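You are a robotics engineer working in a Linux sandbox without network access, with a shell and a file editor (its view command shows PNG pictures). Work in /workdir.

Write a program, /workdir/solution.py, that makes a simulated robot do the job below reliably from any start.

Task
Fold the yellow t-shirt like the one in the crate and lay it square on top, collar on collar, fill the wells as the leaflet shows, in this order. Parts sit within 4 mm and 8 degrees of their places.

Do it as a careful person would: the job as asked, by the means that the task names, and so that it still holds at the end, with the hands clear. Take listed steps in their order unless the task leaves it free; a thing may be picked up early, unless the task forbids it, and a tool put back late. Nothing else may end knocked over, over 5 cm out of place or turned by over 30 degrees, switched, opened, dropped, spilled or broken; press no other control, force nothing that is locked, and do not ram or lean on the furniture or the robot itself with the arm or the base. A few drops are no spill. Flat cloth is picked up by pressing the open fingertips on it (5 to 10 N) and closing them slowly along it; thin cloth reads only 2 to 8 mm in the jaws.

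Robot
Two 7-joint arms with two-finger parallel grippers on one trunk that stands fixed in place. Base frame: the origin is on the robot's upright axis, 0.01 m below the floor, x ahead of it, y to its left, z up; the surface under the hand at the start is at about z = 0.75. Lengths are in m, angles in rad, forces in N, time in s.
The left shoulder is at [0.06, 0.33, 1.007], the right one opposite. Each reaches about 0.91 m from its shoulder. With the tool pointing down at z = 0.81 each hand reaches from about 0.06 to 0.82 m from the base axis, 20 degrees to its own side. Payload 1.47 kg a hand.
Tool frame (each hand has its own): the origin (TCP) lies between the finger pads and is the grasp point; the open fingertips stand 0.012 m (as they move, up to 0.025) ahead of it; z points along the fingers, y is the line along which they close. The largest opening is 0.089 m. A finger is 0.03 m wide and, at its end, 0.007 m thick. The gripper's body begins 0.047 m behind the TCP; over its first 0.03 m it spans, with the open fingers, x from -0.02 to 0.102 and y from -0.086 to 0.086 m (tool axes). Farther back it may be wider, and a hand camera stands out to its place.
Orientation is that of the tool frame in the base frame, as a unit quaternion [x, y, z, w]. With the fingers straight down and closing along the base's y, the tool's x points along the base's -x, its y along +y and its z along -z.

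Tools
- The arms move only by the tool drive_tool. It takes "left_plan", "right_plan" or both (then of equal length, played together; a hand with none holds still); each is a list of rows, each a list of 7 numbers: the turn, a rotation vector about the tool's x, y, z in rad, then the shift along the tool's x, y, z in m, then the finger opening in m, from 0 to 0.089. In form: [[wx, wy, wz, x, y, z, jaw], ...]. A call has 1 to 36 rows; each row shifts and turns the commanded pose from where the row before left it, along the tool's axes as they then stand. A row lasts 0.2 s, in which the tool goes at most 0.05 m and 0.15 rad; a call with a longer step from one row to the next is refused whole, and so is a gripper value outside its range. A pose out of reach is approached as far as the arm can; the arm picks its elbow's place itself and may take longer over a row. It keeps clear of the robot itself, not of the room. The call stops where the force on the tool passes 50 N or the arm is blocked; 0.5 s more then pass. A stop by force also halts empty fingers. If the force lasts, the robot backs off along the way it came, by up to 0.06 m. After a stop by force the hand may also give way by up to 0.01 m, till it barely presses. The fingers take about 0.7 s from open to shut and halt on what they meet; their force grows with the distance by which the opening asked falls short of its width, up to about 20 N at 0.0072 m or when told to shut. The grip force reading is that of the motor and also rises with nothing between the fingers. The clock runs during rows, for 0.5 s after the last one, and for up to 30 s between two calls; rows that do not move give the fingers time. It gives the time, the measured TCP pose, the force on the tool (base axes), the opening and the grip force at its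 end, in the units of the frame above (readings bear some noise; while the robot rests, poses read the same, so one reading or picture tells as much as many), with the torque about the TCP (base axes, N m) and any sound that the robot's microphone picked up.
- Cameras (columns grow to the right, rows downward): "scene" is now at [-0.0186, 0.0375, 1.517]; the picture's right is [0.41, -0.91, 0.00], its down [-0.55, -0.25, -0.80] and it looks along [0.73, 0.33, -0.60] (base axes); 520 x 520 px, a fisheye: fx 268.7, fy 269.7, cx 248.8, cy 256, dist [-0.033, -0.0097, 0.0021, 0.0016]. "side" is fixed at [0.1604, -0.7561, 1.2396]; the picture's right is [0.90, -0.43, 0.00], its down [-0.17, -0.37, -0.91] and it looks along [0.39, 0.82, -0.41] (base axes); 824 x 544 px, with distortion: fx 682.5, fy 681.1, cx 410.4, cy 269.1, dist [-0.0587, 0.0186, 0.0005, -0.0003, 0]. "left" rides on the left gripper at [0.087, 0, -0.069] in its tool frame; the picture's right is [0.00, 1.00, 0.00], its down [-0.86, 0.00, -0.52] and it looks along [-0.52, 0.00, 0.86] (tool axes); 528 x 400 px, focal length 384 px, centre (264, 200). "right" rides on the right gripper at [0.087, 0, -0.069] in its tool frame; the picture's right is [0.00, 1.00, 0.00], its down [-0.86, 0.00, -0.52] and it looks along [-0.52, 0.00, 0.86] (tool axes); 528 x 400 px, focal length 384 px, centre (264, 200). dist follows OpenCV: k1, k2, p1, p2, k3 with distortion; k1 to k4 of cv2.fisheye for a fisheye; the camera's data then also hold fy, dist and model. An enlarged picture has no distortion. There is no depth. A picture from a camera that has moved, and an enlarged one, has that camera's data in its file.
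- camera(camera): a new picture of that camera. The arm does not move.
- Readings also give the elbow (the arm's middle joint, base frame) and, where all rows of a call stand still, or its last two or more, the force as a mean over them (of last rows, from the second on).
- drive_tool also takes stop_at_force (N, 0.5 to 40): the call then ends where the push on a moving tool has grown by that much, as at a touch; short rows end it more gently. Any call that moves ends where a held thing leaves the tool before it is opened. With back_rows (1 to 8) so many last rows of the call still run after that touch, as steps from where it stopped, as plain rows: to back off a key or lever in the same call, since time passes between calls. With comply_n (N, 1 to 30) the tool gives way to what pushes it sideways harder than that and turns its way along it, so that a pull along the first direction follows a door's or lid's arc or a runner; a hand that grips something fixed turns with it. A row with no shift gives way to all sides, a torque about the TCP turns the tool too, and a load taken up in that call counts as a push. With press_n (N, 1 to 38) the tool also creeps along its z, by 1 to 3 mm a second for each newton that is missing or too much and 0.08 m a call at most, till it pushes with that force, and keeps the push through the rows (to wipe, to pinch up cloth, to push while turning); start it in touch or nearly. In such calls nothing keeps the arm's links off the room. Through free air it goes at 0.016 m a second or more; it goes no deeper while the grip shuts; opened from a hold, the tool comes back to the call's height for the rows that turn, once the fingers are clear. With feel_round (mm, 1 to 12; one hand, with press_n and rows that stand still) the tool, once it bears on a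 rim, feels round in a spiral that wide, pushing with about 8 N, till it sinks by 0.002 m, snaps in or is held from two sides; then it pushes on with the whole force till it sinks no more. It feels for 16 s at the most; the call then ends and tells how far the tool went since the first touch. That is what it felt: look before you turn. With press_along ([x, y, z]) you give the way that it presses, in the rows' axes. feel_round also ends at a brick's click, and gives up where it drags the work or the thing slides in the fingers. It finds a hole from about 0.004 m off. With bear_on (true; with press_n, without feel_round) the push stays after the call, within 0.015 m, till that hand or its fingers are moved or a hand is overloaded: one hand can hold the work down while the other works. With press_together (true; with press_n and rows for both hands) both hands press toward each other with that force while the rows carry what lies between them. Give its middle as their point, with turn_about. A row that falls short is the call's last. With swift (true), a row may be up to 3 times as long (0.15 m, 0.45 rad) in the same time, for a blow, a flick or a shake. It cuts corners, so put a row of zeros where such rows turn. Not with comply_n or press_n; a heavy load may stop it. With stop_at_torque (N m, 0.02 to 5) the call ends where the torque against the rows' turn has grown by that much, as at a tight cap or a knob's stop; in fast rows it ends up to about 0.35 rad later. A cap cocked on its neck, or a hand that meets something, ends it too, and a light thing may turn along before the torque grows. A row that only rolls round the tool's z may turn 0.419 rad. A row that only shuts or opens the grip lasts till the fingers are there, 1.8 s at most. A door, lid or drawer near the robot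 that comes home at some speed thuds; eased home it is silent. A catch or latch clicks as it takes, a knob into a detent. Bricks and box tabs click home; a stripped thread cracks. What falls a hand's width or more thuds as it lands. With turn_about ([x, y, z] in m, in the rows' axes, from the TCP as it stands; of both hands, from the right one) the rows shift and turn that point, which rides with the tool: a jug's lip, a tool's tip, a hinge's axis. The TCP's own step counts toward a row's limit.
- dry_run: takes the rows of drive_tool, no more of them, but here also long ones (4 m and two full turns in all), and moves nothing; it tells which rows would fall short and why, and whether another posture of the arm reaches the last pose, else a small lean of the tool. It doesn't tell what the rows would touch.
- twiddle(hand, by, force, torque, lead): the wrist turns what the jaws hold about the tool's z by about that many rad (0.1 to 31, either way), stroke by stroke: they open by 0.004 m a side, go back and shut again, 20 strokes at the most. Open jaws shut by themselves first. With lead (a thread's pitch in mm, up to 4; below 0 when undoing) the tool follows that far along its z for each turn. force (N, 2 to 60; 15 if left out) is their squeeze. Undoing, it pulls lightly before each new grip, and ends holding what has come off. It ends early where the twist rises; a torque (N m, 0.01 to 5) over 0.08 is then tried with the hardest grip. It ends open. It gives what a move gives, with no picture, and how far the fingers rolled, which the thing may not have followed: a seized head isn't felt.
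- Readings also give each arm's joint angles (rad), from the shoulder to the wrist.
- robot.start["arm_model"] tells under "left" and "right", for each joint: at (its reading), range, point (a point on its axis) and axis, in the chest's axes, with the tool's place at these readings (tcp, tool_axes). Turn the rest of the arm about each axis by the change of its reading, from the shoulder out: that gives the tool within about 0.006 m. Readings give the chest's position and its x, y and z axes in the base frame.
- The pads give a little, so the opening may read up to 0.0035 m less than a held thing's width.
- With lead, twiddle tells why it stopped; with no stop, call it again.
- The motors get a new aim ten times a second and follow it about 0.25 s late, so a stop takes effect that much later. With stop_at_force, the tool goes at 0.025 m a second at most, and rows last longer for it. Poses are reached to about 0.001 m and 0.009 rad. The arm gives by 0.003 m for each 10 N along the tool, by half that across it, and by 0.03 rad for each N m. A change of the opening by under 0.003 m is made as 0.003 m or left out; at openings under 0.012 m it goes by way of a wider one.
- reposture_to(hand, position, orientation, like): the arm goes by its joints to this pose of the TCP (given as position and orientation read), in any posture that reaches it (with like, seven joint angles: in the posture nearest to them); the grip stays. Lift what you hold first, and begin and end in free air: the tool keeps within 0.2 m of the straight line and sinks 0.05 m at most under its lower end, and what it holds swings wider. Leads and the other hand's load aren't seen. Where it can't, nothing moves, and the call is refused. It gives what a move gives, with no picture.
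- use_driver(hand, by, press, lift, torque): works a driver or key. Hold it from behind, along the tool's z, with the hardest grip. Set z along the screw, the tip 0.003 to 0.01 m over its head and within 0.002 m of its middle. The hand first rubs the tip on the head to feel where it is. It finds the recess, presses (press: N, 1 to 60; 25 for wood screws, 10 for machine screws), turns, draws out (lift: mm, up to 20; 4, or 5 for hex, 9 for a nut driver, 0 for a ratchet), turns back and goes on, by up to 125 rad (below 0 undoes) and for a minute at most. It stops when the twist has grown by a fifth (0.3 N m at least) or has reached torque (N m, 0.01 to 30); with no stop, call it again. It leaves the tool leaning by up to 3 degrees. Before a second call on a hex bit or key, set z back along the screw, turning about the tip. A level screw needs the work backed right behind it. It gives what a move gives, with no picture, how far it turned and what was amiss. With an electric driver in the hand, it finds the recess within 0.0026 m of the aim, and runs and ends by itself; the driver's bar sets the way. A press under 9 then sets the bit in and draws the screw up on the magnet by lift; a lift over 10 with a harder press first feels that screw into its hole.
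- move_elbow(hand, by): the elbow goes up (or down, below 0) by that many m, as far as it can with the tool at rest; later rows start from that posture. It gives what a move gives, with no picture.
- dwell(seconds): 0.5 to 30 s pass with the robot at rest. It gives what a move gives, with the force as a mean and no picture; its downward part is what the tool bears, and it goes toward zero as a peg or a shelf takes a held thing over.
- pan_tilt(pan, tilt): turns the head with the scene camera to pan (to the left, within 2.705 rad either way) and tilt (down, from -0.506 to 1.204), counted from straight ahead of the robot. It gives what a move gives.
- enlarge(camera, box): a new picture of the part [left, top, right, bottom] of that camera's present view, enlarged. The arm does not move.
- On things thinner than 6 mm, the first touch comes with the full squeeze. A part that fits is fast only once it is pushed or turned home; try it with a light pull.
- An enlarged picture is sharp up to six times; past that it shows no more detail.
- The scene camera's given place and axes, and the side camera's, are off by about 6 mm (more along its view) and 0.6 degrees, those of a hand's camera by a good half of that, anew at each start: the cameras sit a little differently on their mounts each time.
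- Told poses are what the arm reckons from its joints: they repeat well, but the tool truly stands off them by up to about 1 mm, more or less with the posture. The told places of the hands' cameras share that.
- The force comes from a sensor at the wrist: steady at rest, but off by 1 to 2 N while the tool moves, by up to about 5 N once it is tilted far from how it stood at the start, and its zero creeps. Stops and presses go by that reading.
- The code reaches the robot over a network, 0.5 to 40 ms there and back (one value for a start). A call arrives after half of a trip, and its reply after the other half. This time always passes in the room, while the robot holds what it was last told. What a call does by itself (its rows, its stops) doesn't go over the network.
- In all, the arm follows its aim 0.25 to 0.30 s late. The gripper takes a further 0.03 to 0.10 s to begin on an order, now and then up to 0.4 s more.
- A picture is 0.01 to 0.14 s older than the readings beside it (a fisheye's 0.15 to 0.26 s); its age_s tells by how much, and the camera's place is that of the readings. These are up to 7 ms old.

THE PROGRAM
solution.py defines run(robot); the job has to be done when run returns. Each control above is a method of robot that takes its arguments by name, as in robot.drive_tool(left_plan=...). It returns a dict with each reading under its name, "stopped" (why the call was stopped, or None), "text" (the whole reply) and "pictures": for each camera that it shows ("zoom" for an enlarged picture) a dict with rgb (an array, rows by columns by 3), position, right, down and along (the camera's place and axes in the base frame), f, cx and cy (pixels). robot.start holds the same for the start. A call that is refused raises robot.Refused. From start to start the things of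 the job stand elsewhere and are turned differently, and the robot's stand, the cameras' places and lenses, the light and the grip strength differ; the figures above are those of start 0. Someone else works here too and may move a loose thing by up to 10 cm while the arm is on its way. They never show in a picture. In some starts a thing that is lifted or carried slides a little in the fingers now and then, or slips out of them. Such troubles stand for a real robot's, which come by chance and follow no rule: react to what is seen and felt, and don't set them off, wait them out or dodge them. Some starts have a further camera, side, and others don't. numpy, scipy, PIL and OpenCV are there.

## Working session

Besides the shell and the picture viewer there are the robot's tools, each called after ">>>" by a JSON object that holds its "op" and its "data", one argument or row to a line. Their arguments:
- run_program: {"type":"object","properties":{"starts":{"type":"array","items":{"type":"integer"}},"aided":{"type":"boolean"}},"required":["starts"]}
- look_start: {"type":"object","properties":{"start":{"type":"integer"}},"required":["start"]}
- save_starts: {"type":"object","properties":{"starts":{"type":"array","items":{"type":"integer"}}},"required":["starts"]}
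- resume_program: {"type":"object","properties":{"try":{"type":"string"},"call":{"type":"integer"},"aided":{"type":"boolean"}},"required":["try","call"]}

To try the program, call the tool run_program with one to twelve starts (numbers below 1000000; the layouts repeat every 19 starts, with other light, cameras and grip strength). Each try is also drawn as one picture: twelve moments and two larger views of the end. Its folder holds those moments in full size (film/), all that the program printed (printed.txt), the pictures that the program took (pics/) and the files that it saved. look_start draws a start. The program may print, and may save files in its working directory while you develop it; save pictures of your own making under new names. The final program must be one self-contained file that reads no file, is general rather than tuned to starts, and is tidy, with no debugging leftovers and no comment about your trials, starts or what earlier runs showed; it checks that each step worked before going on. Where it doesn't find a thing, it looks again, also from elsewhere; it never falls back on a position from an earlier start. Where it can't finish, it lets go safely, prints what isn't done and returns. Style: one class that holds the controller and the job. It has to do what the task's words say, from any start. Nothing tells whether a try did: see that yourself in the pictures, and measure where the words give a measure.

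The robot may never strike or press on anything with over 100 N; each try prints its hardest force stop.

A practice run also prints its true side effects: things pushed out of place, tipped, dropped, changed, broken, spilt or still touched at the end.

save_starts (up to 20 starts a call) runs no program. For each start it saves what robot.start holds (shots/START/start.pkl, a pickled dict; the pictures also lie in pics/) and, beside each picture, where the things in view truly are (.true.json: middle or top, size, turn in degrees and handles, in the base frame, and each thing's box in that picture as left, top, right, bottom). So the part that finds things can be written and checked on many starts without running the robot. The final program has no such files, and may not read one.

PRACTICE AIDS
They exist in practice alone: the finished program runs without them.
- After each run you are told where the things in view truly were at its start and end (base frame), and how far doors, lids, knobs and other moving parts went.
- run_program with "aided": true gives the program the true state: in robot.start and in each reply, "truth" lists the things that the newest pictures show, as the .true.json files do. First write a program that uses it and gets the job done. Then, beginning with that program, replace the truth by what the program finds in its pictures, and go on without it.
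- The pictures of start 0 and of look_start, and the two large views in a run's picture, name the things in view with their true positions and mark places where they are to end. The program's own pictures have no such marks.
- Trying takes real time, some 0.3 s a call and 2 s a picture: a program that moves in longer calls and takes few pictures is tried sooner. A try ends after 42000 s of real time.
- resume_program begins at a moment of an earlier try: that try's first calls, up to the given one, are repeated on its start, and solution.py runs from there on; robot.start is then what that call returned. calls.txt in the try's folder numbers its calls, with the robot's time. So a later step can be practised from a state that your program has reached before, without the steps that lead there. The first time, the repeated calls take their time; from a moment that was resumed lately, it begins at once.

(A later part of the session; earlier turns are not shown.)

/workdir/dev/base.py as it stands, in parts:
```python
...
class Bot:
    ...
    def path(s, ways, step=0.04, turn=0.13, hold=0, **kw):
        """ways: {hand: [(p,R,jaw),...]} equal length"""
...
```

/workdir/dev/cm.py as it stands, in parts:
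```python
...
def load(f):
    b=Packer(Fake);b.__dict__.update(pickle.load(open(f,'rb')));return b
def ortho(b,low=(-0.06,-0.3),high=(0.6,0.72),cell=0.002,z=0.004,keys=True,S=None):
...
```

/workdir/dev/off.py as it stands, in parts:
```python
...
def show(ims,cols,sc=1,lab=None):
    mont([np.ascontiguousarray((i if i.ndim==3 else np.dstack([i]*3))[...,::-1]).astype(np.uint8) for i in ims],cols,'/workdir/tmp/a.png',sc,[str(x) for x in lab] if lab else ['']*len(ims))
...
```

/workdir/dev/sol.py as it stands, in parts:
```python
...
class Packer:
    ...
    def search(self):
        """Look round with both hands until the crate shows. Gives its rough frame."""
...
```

>>> {"op": "run_program", "data": {
  "starts": [5003,5061,5052,42,80,5074,1342,1343,1344,1345,1346,1349],
  "aided": true
}}

```text
start 5003: the program ran to its end; ended at 1061 s after 675 calls; force stops 0; side effects: none; picture: runs/044_start5003/film.png
truly, at the start (base frame, m): yellow t-shirt middle [0.652, 0.11, 0.757], its own corners (two of the hem, then the upper outer ends) [[0.595, 0.091, 0.736], [0.625, 0.136, 0.732], [0.66, 0.076, 0.731], [0.659, 0.256, 0.737]], the middle of its top edge [0.694, 0.146, 0.732], 20% lying open; coffee tin middle [0.493, -0.631, 0.778], turned -23.0 degrees; honey jar middle [0.612, -0.299, 0.763], turned -42.0 degrees; nut tin middle [0.5, -0.836, 0.758], turned 153.0 degrees; soap carton middle [0.511, -0.549, 0.765], turned -131.0 degrees; folded yellow t-shirt middle [0.714, -0.542, 0.749], turned -92.0 degrees; gift crate middle [0.716, -0.592, 0.748], turned -92.0 degrees
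truly, at the end (base frame, m): yellow t-shirt middle [0.677, -0.535, 0.772], its own corners (two of the hem, then the upper outer ends) [[0.812, -0.518, 0.769], [0.808, -0.565, 0.769], [0.703, -0.532, 0.765], [0.697, -0.603, 0.78]], the middle of its top edge [0.762, -0.515, 0.784], 27% lying open; coffee tin middle [0.576, -0.715, 0.786], turned -16.0 degrees; honey jar middle [0.648, -0.718, 0.771], turned -70.0 degrees; nut tin middle [0.719, -0.72, 0.766], turned 165.0 degrees; soap carton middle [0.792, -0.721, 0.773], turned 178.0 degrees; folded yellow t-shirt middle [0.679, -0.544, 0.749], turned -93.0 degrees

start 5061: the program ran to its end; ended at 1501 s after 951 calls; force stops 0; side effects: none; picture: runs/044_start5061/film.png
truly, at the start (base frame, m): yellow t-shirt middle [0.768, 0.518, 0.759], its own corners (two of the hem, then the upper outer ends) [[0.709, 0.506, 0.738], [0.744, 0.547, 0.735], [0.771, 0.484, 0.734], [0.793, 0.662, 0.74]], the middle of its top edge [0.814, 0.549, 0.735], 20% lying open; coffee tin middle [0.584, -0.224, 0.78], turned -93.0 degrees; honey jar middle [0.636, 0.161, 0.765], turned 136.0 degrees; nut tin middle [0.61, -0.371, 0.761], turned -77.0 degrees; soap carton middle [0.602, -0.146, 0.768], turned 104.0 degrees
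truly, at the end (base frame, m): yellow t-shirt middle [0.759, -0.062, 0.774], its own corners (two of the hem, then the upper outer ends) [[0.88, -0.027, 0.777], [0.833, -0.143, 0.768], [0.791, -0.054, 0.766], [0.765, -0.117, 0.786]], the middle of its top edge [0.869, -0.064, 0.769], 27% lying open; coffee tin middle [0.685, -0.24, 0.788], turned -77.0 degrees; honey jar middle [0.758, -0.236, 0.773], turned 96.0 degrees; nut tin middle [0.829, -0.232, 0.769], turned -91.0 degrees; soap carton middle [0.901, -0.229, 0.776], turned -177.0 degrees

start 5052: the program ran to its end; ended at 1321 s after 970 calls; force stops 1, the hardest at 50 N; side effects: farm tee on the floor; gift crate was pushed out of place; picture: runs/044_start5052/film.png
truly, at the start (base frame, m): yellow t-shirt middle [0.127, 0.843, 0.775], its own corners (two of the hem, then the upper outer ends) [[0.09, 0.796, 0.754], [0.091, 0.85, 0.75], [0.152, 0.818, 0.75], [0.055, 0.97, 0.756]], the middle of its top edge [0.144, 0.896, 0.75], 20% lying open; coffee tin middle [0.547, 0.236, 0.796], turned -160.0 degrees; honey jar middle [0.353, 0.552, 0.781], turned 167.0 degrees; nut tin middle [0.412, 0.331, 0.776], turned 95.0 degrees; soap carton middle [0.717, 0.165, 0.783], turned -156.0 degrees; folded yellow t-shirt middle [0.599, 0.467, 0.767], turned -43.0 degrees
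truly, at the end (base frame, m): yellow t-shirt middle [0.271, 0.364, 0.026], its own corners (two of the hem, then the upper outer ends) [[0.254, 0.347, 0.01], [0.198, 0.43, 0.012], [0.382, 0.301, 0.016], [0.288, 0.204, 0.017]], the middle of its top edge [0.401, 0.386, 0.01], 27% lying open; coffee tin middle [-0.078, 0.822, 0.796], turned -40.0 degrees; honey jar middle [0.106, 1.022, 0.781], turned -128.0 degrees; nut tin middle [-0.039, 0.911, 0.776], turned -160.0 degrees; soap carton middle [-0.13, 0.899, 0.783], turned -133.0 degrees

start 42: the program ran to its end; ended at 1107 s after 741 calls; force stops 0; side effects: gift crate was pushed out of place; picture: runs/044_start42/film.png
truly, at the start (base frame, m): yellow t-shirt middle [0.252, 0.736, 0.776], its own corners (two of the hem, then the upper outer ends) [[0.214, 0.69, 0.755], [0.215, 0.744, 0.751], [0.276, 0.712, 0.751], [0.181, 0.864, 0.757]], the middle of its top edge [0.269, 0.789, 0.751], 20% lying open; coffee tin middle [0.815, 0.014, 0.797], turned 116.0 degrees; honey jar middle [0.475, 0.403, 0.782], turned 33.0 degrees; nut tin middle [0.612, 0.112, 0.777], turned 122.0 degrees; soap carton middle [0.434, 0.317, 0.784], turned 46.0 degrees
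truly, at the end (base frame, m): yellow t-shirt middle [0.451, 0.482, 0.76], its own corners (two of the hem, then the upper outer ends) [[0.39, 0.427, 0.751], [0.585, 0.249, 0.758], [0.523, 0.288, 0.765], [0.37, 0.746, 0.757]], the middle of its top edge [0.411, 0.51, 0.756], 42% lying open; coffee tin middle [0.078, 0.806, 0.797], turned -146.0 degrees; honey jar middle [-0.003, 0.84, 0.782], turned 153.0 degrees; nut tin middle [0.233, 0.93, 0.777], turned -148.0 degrees; soap carton middle [0.115, 0.885, 0.784], turned 39.0 degrees

start 80: the program ran to its end; ended at 1765 s after 1164 calls; force stops 0; side effects: gift crate was pushed out of place; picture: runs/044_start80/film.png
truly, at the start (base frame, m): yellow t-shirt middle [0.252, 0.736, 0.765], its own corners (two of the hem, then the upper outer ends) [[0.214, 0.69, 0.744], [0.215, 0.744, 0.74], [0.276, 0.712, 0.739], [0.181, 0.864, 0.745]], the middle of its top edge [0.269, 0.789, 0.74], 20% lying open; coffee tin middle [0.815, 0.014, 0.786], turned 116.0 degrees; honey jar middle [0.475, 0.403, 0.771], turned 33.0 degrees; nut tin middle [0.612, 0.112, 0.766], turned 122.0 degrees; soap carton middle [0.434, 0.317, 0.773], turned 46.0 degrees; folded yellow t-shirt middle [0.695, 0.355, 0.757], turned -51.0 degrees
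truly, at the end (base frame, m): yellow t-shirt middle [0.412, 0.561, 0.75], its own corners (two of the hem, then the upper outer ends) [[0.552, 0.374, 0.74], [0.546, 0.45, 0.74], [0.415, 0.616, 0.744], [0.463, 0.542, 0.775]], the middle of its top edge [0.298, 0.666, 0.756], 46% lying open; coffee tin middle [0.085, 0.826, 0.786], turned -150.0 degrees; honey jar middle [-0.001, 0.844, 0.771], turned 153.0 degrees; nut tin middle [0.229, 0.929, 0.766], turned -148.0 degrees; soap carton middle [0.12, 0.89, 0.773], turned 40.0 degrees

start 5074: the program ran to its end; ended at 1381 s after 942 calls; force stops 0; side effects: gift crate was pushed out of place; picture: runs/044_start5074/film.png
truly, at the start (base frame, m): yellow t-shirt middle [0.558, 0.772, 0.764], its own corners (two of the hem, then the upper outer ends) [[0.511, 0.736, 0.743], [0.525, 0.788, 0.739], [0.576, 0.743, 0.739], [0.52, 0.913, 0.745]], the middle of its top edge [0.587, 0.82, 0.739], 20% lying open; coffee tin middle [0.46, 0.071, 0.785], turned -86.0 degrees; honey jar middle [0.518, 0.491, 0.77], turned -10.0 degrees; nut tin middle [0.436, -0.067, 0.765], turned 78.0 degrees; soap carton middle [0.466, 0.167, 0.772], turned -174.0 degrees; gift crate middle [0.66, 0.201, 0.755], turned -85.0 degrees; folded yellow t-shirt middle [0.653, 0.251, 0.756], turned -85.0 degrees
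truly, at the end (base frame, m): yellow t-shirt middle [0.651, -0.011, 0.777], its own corners (two of the hem, then the upper outer ends) [[0.764, 0.066, 0.774], [0.729, -0.031, 0.775], [0.685, 0.033, 0.771], [0.673, -0.02, 0.777]], the middle of its top edge [0.771, -0.016, 0.773], 29% lying open; coffee tin middle [0.486, -0.142, 0.785], turned -116.0 degrees; honey jar middle [0.469, 0.97, 0.77], turned 20.0 degrees; nut tin middle [0.436, -0.067, 0.765], turned 78.0 degrees; soap carton middle [0.463, 0.005, 0.772], turned -175.0 degrees

start 1342: the program ran to its end; ended at 820 s after 550 calls; force stops 0; side effects: none; picture: runs/044_start1342/film.png
truly, at the start (base frame, m): yellow t-shirt middle [0.618, 0.437, 0.76], its own corners (two of the hem, then the upper outer ends) [[0.559, 0.428, 0.739], [0.597, 0.467, 0.735], [0.619, 0.402, 0.735], [0.654, 0.578, 0.741]], the middle of its top edge [0.667, 0.463, 0.735], 20% lying open; coffee tin middle [0.539, -0.23, 0.781], turned -155.0 degrees; honey jar middle [0.549, -0.112, 0.766], turned 104.0 degrees; nut tin middle [0.532, -0.397, 0.762], turned -76.0 degrees; soap carton middle [0.554, -0.036, 0.769], turned 80.0 degrees; folded yellow t-shirt middle [0.744, -0.108, 0.752], turned -90.0 degrees; gift crate middle [0.748, -0.157, 0.752], turned -90.0 degrees
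truly, at the end (base frame, m): yellow t-shirt middle [0.737, -0.105, 0.774], its own corners (two of the hem, then the upper outer ends) [[0.86, -0.05, 0.773], [0.799, -0.187, 0.779], [0.743, -0.118, 0.767], [0.764, -0.137, 0.775]], the middle of its top edge [0.846, -0.106, 0.769], 29% lying open; coffee tin middle [0.539, -0.23, 0.781], turned -155.0 degrees; honey jar middle [0.549, -0.112, 0.766], turned 104.0 degrees; nut tin middle [0.532, -0.397, 0.762], turned -76.0 degrees; soap carton middle [0.627, -0.413, 0.769], turned 0.0 degrees

start 1343: the program ran to its end; ended at 1507 s after 950 calls; force stops 0; side effects: none; picture: runs/044_start1343/film.png
truly, at the start (base frame, m): yellow t-shirt middle [0.77, 0.308, 0.771], its own corners (two of the hem, then the upper outer ends) [[0.71, 0.303, 0.75], [0.75, 0.34, 0.746], [0.769, 0.273, 0.746], [0.814, 0.447, 0.752]], the middle of its top edge [0.82, 0.332, 0.746], 21% lying open; coffee tin middle [0.565, -0.256, 0.792], turned -179.0 degrees; honey jar middle [0.544, -0.14, 0.777], turned -75.0 degrees; nut tin middle [0.51, -0.395, 0.772], turned -109.0 degrees; soap carton middle [0.561, -0.034, 0.779], turned 100.0 degrees
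truly, at the end (base frame, m): yellow t-shirt middle [0.73, 0.199, 0.75], its own corners (two of the hem, then the upper outer ends) [[0.936, 0.307, 0.758], [0.956, 0.047, 0.749], [0.604, -0.03, 0.753], [0.628, 0.2, 0.759]], the middle of its top edge [0.522, 0.239, 0.746], 71% lying open; coffee tin middle [0.597, -0.523, 0.792], turned 151.0 degrees; honey jar middle [0.687, -0.532, 0.777], turned -121.0 degrees; nut tin middle [0.511, -0.496, 0.772], turned -124.0 degrees; soap carton middle [0.777, -0.54, 0.779], turned -5.0 degrees

start 1344: the program ran to its end; ended at 960 s after 684 calls; force stops 0; side effects: none; picture: runs/044_start1344/film.png
truly, at the start (base frame, m): yellow t-shirt middle [0.624, 0.377, 0.775], its own corners (two of the hem, then the upper outer ends) [[0.581, 0.337, 0.754], [0.589, 0.39, 0.75], [0.645, 0.349, 0.75], [0.572, 0.514, 0.756]], the middle of its top edge [0.648, 0.427, 0.75], 20% lying open; coffee tin middle [0.472, -0.267, 0.796], turned 8.0 degrees; honey jar middle [0.559, 0.149, 0.781], turned 93.0 degrees; nut tin middle [0.564, -0.444, 0.776], turned 86.0 degrees; soap carton middle [0.476, -0.149, 0.783], turned 85.0 degrees
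truly, at the end (base frame, m): yellow t-shirt middle [0.651, 0.348, 0.758], its own corners (two of the hem, then the upper outer ends) [[0.621, 0.254, 0.765], [0.716, 0.073, 0.759], [0.571, 0.179, 0.766], [0.755, 0.622, 0.75]], the middle of its top edge [0.563, 0.438, 0.75], 52% lying open; coffee tin middle [0.472, -0.267, 0.796], turned 8.0 degrees; honey jar middle [0.481, -0.359, 0.781], turned 18.0 degrees; nut tin middle [0.564, -0.444, 0.776], turned 86.0 degrees; soap carton middle [0.476, -0.149, 0.783], turned 85.0 degrees

start 1345: the program ran to its end; ended at 969 s after 653 calls; force stops 0; side effects: none; picture: runs/044_start1345/film.png
truly, at the start (base frame, m): yellow t-shirt middle [0.639, 0.482, 0.77], its own corners (two of the hem, then the upper outer ends) [[0.589, 0.449, 0.75], [0.607, 0.5, 0.746], [0.655, 0.451, 0.745], [0.612, 0.625, 0.751]], the middle of its top edge [0.672, 0.527, 0.746], 20% lying open; coffee tin middle [0.524, -0.252, 0.791], turned -132.0 degrees; honey jar middle [0.527, -0.062, 0.776], turned 51.0 degrees; nut tin middle [0.542, -0.396, 0.772], turned 108.0 degrees; soap carton middle [0.551, -0.134, 0.779], turned -106.0 degrees
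truly, at the end (base frame, m): yellow t-shirt middle [0.723, -0.121, 0.785], its own corners (two of the hem, then the upper outer ends) [[0.818, -0.037, 0.785], [0.816, -0.149, 0.781], [0.762, -0.075, 0.778], [0.756, -0.153, 0.79]], the middle of its top edge [0.837, -0.122, 0.78], 29% lying open; coffee tin middle [0.524, -0.252, 0.791], turned -132.0 degrees; honey jar middle [0.624, -0.434, 0.776], turned 5.0 degrees; nut tin middle [0.542, -0.396, 0.772], turned 108.0 degrees; soap carton middle [0.524, -0.153, 0.779], turned -174.0 degrees

start 1346: the program ran to its end; ended at 1142 s after 759 calls; force stops 0; side effects: none; picture: runs/044_start1346/film.png
truly, at the start (base frame, m): yellow t-shirt middle [0.749, 0.433, 0.775], its own corners (two of the hem, then the upper outer ends) [[0.69, 0.421, 0.754], [0.726, 0.462, 0.751], [0.752, 0.398, 0.75], [0.777, 0.576, 0.756]], the middle of its top edge [0.796, 0.462, 0.751], 20% lying open; coffee tin middle [0.473, -0.254, 0.796], turned 105.0 degrees; honey jar middle [0.522, -0.085, 0.781], turned -67.0 degrees; nut tin middle [0.495, -0.425, 0.777], turned 93.0 degrees; soap carton middle [0.525, -0.177, 0.784], turned -113.0 degrees; gift crate middle [0.718, -0.262, 0.767], turned -96.0 degrees; folded yellow t-shirt middle [0.721, -0.213, 0.767], turned -96.0 degrees
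truly, at the end (base frame, m): yellow t-shirt middle [0.712, -0.213, 0.789], its own corners (two of the hem, then the upper outer ends) [[0.837, -0.147, 0.797], [0.834, -0.263, 0.791], [0.739, -0.194, 0.782], [0.724, -0.259, 0.798]], the middle of its top edge [0.802, -0.235, 0.787], 31% lying open; coffee tin middle [0.473, -0.254, 0.796], turned 105.0 degrees; honey jar middle [0.486, -0.338, 0.781], turned -127.0 degrees; nut tin middle [0.495, -0.425, 0.777], turned 93.0 degrees; soap carton middle [0.525, -0.177, 0.784], turned -113.0 degrees

start 1349: the program ran to its end; ended at 600 s after 387 calls; force stops 0; side effects: none; picture: runs/044_start1349/film.png
truly, at the start (base frame, m): yellow t-shirt middle [0.575, 0.616, 0.765], its own corners (two of the hem, then the upper outer ends) [[0.525, 0.583, 0.744], [0.542, 0.634, 0.74], [0.591, 0.585, 0.739], [0.545, 0.759, 0.745]], the middle of its top edge [0.606, 0.661, 0.74], 21% lying open; coffee tin middle [0.452, -0.128, 0.786], turned -78.0 degrees; honey jar middle [0.466, 0.191, 0.771], turned 127.0 degrees; nut tin middle [0.476, -0.235, 0.766], turned -69.0 degrees; soap carton middle [0.588, -0.36, 0.773], turned -87.0 degrees; folded yellow t-shirt middle [0.669, 0.007, 0.757], turned -85.0 degrees; gift crate middle [0.676, -0.042, 0.756], turned -85.0 degrees
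truly, at the end (base frame, m): yellow t-shirt middle [0.573, 0.485, 0.75], its own corners (two of the hem, then the upper outer ends) [[0.405, 0.484, 0.741], [0.591, 0.23, 0.74], [0.519, 0.304, 0.744], [0.619, 0.766, 0.743]], the middle of its top edge [0.503, 0.525, 0.74], 44% lying open; coffee tin middle [0.452, -0.128, 0.786], turned -78.0 degrees; honey jar middle [0.446, 0.01, 0.771], turned 112.0 degrees; nut tin middle [0.476, -0.235, 0.766], turned -69.0 degrees; soap carton middle [0.588, -0.36, 0.773], turned -87.0 degrees
```

```bash
cd /workdir; for d in runs/044_start*; do echo "== ${d#*start} L$((${d#*start}%19))  $(grep -E 'ROUND [cf]' $d/log.txt | awk '{printf "%s ", $3}') obs:$(ls $d/o*obs.pkl | wc -l)"; grep -E "Trying|Stopped|  AT|STRIP|OVER|Error" $d/log.txt | sed -E "s/\('(work|persist|pack_shirt)', [0-9]+\), //g; s/[(')]//g" | cut -c1-150 | awk '!s[$0]++'; done
```

```text
== 1342 L12  fan flip cuffs  obs:21
[678] STRIP 0.4694 0.1959
[808] OVER [ 0.002   0.0085 -0.002   0.0105] 0.0015 [-0.026  0.006]
== 1343 L13  fan cuffs cuffs fan cuffs flip cuffs  obs:35
[722] STRIP 0.4546 0.1873
[856] OVER [0.092  0.1065 0.026  0.1085] 0.0008 [-0.05  -0.002]
[875] OVER [0.064  0.0505 0.024  0.1085] 0.0009 [-0.066 -0.004]
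[893] OVER [0.038  0.0225 0.024  0.1085] 0.0003 [-0.074  0.01 ]
Trying again: the shirt does not lie square on the other
   AT [square_up, 1527]
   AT [fold_sides, 1414, fold_over, 1369, level_way, 1184]
Stopped: the shirt is out of reach
== 1344 L14  fan cuffs flip fan  obs:11
Trying again: the right arm falls short
   AT [unfold, 1362, spread, 1270, hang_up, 1257, pinch, 1206, touch, 1188, travel, 337, move, 284]
   AT [unfold, 1362, spread, 1270, hang_up, 1257, pinch, 1212]
Stopped: the fingers have missed the cloth
== 1345 L15  fan cuffs flip fan cuffs cuffs  obs:23
Trying again: the fingers have missed the cloth
   AT [unfold, 1362, spread, 1270, hang_up, 1257, pinch, 1212]
[840] STRIP 0.4591 0.1976
[964] OVER [-0.014   0.0105  0.01    0.0025] 0.0016 [-0.032 -0.012]
   AT [square_up, 1523, slide_cloth, 1311, level_way, 1184]
Stopped: the shirt is out of reach
== 1346 L16  fan cuffs fan cuffs flip cuffs flip  obs:29
Trying again: the shirt does not come to lie flat
   AT [unfold, 1364]
[956] STRIP 0.4622 0.1914
[1079] OVER [ 0.016   0.0025 -0.008   0.0145] 0.0016 [-0.036 -0.016]
[1090] OVER [ 0.014   0.0065 -0.002   0.0125] 0.0015 [-0.046 -0.012]
[1103] OVER [0.012  0.0065 0.004  0.0105] 0.0015 [-0.052 -0.012]
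== 1349 L0  fan cuffs flip fan  obs:11
Trying again: the fingers have missed the cloth
   AT [unfold, 1362, spread, 1270, hang_up, 1257, pinch, 1212]
   AT [unfold, 1362, spread, 1270, hang_up, 1257, pinch, 1206, touch, 1188, travel, 337, move, 284]
Stopped: the left arm falls short
== 42 L4  fan cuffs cuffs fan fan  obs:12
Trying again: the fingers do not get round the coffee tin
   AT [make_room, 1593, move_part, 927, pick, 766, grasp, 772]
Trying again: the fingers have missed the cloth
   AT [unfold, 1362, spread, 1270, hang_up, 1257, pinch, 1212]
Stopped: the fingers have missed the cloth
== 5003 L6  fan  obs:13
[439] STRIP 0.452 0.1791
[644] OVER [ 0.022   0.0025 -0.01   -0.0055] 0.0016 [-0.036  0.02 ]
[662] OVER [ 0.014  -0.0015 -0.002  -0.0035] 0.0015 [-0.054  0.016]
[679] OVER [ 0.014  -0.0015 -0.     -0.0015] 0.0014 [-0.058  0.016]
== 5052 L17  fan cuffs fan cuffs  obs:9
Trying again: stopped in row 7 left hand: the held thing left the tool; the commanded pose is now the measured one
   AT [make_room, 1593, move_part, 928, carry, 795, go, 288, move, 278]
Trying again: stopped in row 2 left hand: the force on the tool passed its limit at 50 N the readings are from after the stop; the commanded pose is n
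   AT [unfold, 1351, spread, 1270, hang_up, 1257, pinch, 1207, move, 278]
   AT [take_stock, 516, find_fallen, 532]
Stopped: the soap carton is nowhere in sight
== 5061 L7  fan cuffs  obs:15
[668] STRIP 0.4522 0.1781
[803] OVER [-0.01   -0.0075  0.016   0.0005] 0.0015 [-0.054 -0.006]
[822] OVER [-0.008  -0.0075  0.016   0.0005] 0.0016 [-0.048 -0.004]
[841] OVER [-0.006  -0.0055  0.016   0.0005] 0.0016 [-0.044 -0.002]
Trying again: the honey jar is not in the fingers
   AT [fill_wells, 1685, fill_wells, 1620, move_part, 920, plan_move, 911, move_part, 927, pick, 766, grasp, 776]
== 5074 L1  fan fan cuffs flip cuffs  obs:35
[479] STRIP 0.4689 0.1964
[603] OVER [-0.002   0.0005  0.022   0.0125] 0.0012 [-0.034  0.006]
Trying again: the shirt is out of reach
   AT [square_up, 1523, slide_cloth, 1311, level_way, 1184]
[1255] STRIP 0.4572 0.1934
[1376] OVER [-0.002  -0.0035  0.024   0.0145] 0.0012 [-0.04  -0.012]
Stopped: the shirt is out of reach
== 80 L4  fan cuffs cuffs fan cuffs cuffs fan fan cuffs fan fan  obs:23
Trying again: the shirt does not come to lie flat
   AT [unfold, 1364]
   AT [unfold, 1362, spread, 1270, hang_up, 1257, pinch, 1206, touch, 1188, travel, 337, move, 284]
Stopped: the right arm falls short
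```

```bash
cd /workdir && cat > dev/seq.py <<'E'
import sys,glob,re;sys.path.insert(0,'/workdir/dev')
from cm import *
ims=[];lab=[];cols=int(sys.argv[3]);cell=0.8*cols/1900
for spec in sys.argv[2].split(','):
    s,*r=spec.split(':');d=f'/workdir/runs/{sys.argv[1]}_start{s}'
    F=sorted(glob.glob(d+'/o[0-9][0-9]*_obs.pkl'),key=lambda f:int(f.split('/')[-1][1:].split('_')[0]))
    pins=[];txt=[]
    for l in open(d+'/log.txt'):
        if 'TRUE obs' in l: pins.append([]);txt.append('')
        if " pinch {" in l and pins: pins[-1]+=[v[0] for v in eval(l.split('pinch ')[1]).values()]
        if re.search('ROUND [cf]',l): txt[-1]+=l.split()[2]
    for k in list(range(len(F)))[slice(*map(int,r)) if r else slice(None)]:
        b=load(F[k]);low=np.array((-0.06,b.line-0.36));im=ortho(b,low,(0.5,b.line+0.44),cell)
        for v in pins[k]:
            i=((v-low)/cell).astype(int);cv2.drawMarker(im,(int(im.shape[1]-1-i[1]),int(im.shape[0]-1-i[0])),(0,0,0),cv2.MARKER_CROSS,11,1)
        ims.append(im[:int(0.555/cell),:int(0.795/cell)]);lab.append(f"{s} {k} {txt[k]}")
show(ims,cols,1,lab)
E
python dev/seq.py 044 1342:3:13,1344:3:23,1345:3:15,1346:3:19,1349:3:15 10
```

```text
(no output)
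```

View /workdir/tmp/a.png

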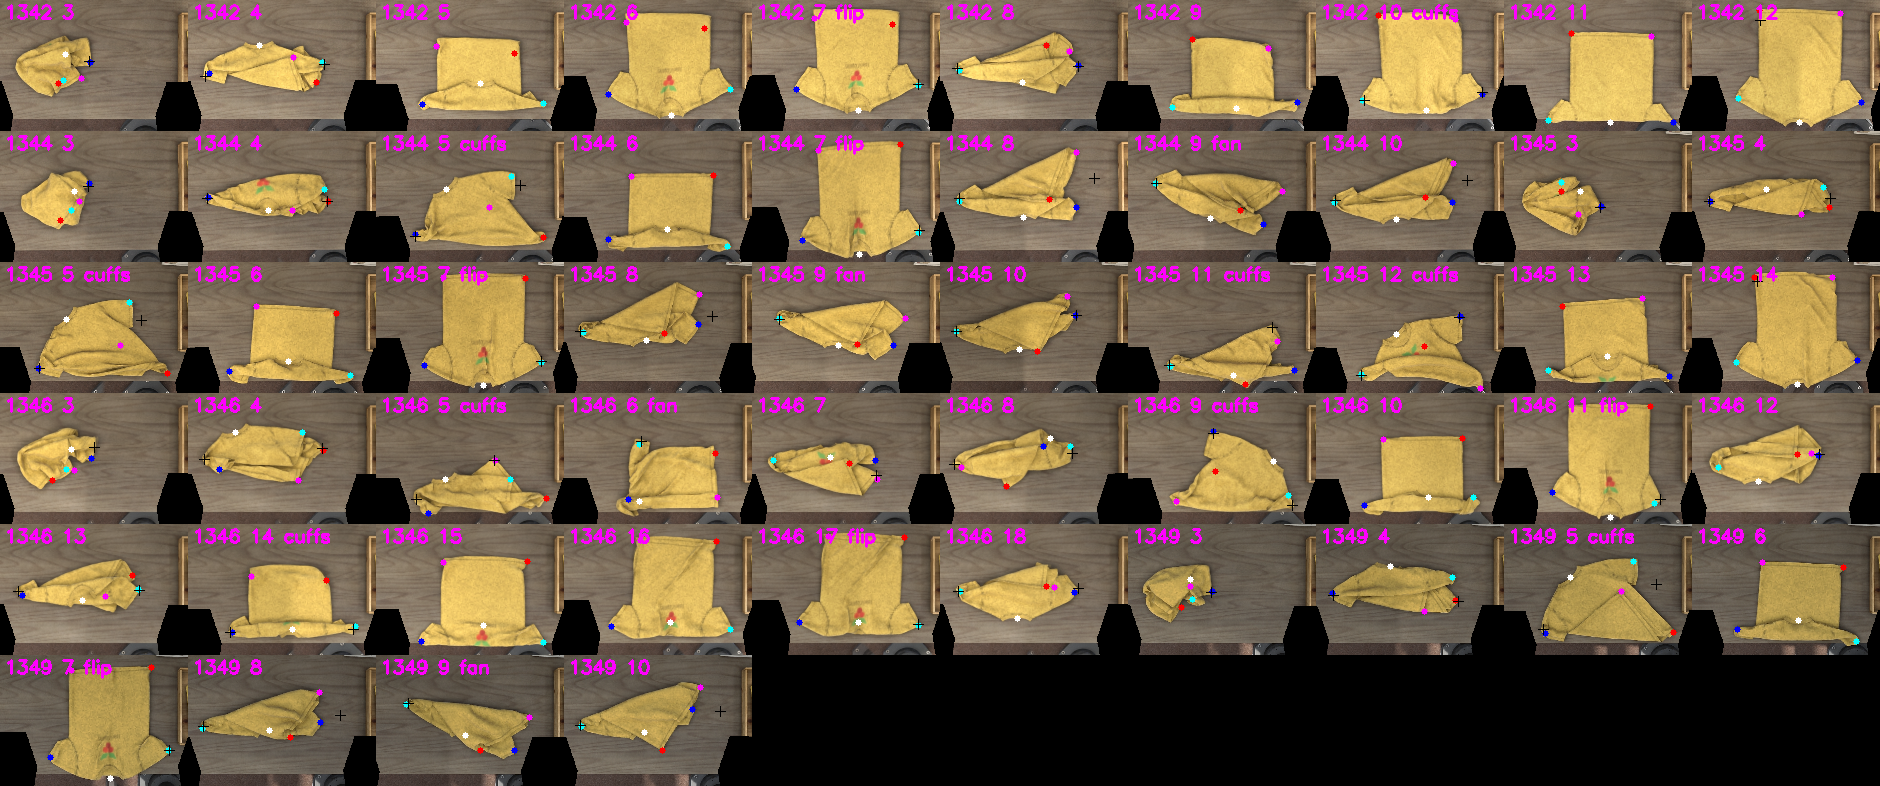

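```bash
cd /workdir && grep -h -B3 SHORT runs/044_start{1344,1349,80}/log.txt | cut -c1-200; grep -B7 "Trying again: stopped in row 2" runs/044_start5052/log.txt | cut -c1-200;  python dev/seq.py 044 80:2:22,42:3:12,5052:2:9,5074:2:12,1343:14:28 10
```

```text
[452] touch left [-0.0004  0.0003  0.0027] 0.5
[455] touch right [-0.0001  0.0002  0.0006] 0.5
[456] pinch {'left': ([0.221, 0.672], [-0.14, -0.0], 0.0), 'right': ([0.306, 0.103], [0.52, 0.4], 0.0)}
[465] SHORT right [0.3133 0.1259 0.0667] [0.3102 0.1221 0.0855] [0.51, 1.37, 0.312, 0.386, -0.377, 1.005, 0.169]
--
[573] touch left [-0.0001 -0.      0.0015] 0.7
[576] touch right [ 0.0005 -0.0001  0.0004] 0.8
[577] pinch {'left': ([0.207, 0.682], [0.13, -0.0], 0.0), 'right': ([0.265, 0.091], [0.48, 0.4], 0.0)}
[584] SHORT left [0.2098 0.6582 0.0626] [0.2091 0.6608 0.0896] [-0.656, 0.78, -0.188, 1.325, 0.152, 1.051, -0.642]
--
[1733] pinch {'left': ([0.214, 0.427], [-0.48, -0.0], 0.0018), 'right': ([0.139, -0.092], [-0.22, 0.45], 0.001)}
[1740] touch right [0.0011 0.0003 0.0014] 0.8
[1741] pinch {'left': ([0.214, 0.427], [-0.48, -0.0], 0.0018), 'right': ([0.139, -0.092], [-0.22, 0.45], 0.0)}
[1748] SHORT right [ 0.1566 -0.0769  0.0669] [ 0.1511 -0.0792  0.0925] [0.983, 1.398, -0.101, 0.342, -0.136, 1.007, 0.562]
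[702] touch right [ 0.     -0.0002 -0.0025] 0.4
[704] pinch {'left': ([0.056, 0.262], [0.3, -0.0], 0.0), 'right': ([0.106, -0.09], [1.02, 0.6], 0.0)}
[710] touch left [ 0.0011 -0.0001 -0.0025] 2.4
[714] touch right [ 0.0006 -0.0004 -0.0023] 0.8
[715] pinch {'left': ([0.056, 0.262], [0.3, -0.0], 0.0), 'right': ([0.106, -0.09], [1.02, 0.6], 0.0)}
[722] touch left [ 0.     -0.0001 -0.0025] 1.0
[726] touch right [ 0.0013 -0.0004 -0.0025] 0.4
Trying again: stopped in row 2 (left hand): the force on the tool passed its limit at 50 N (the readings are from after the stop); the commanded pose is now the measured one
```

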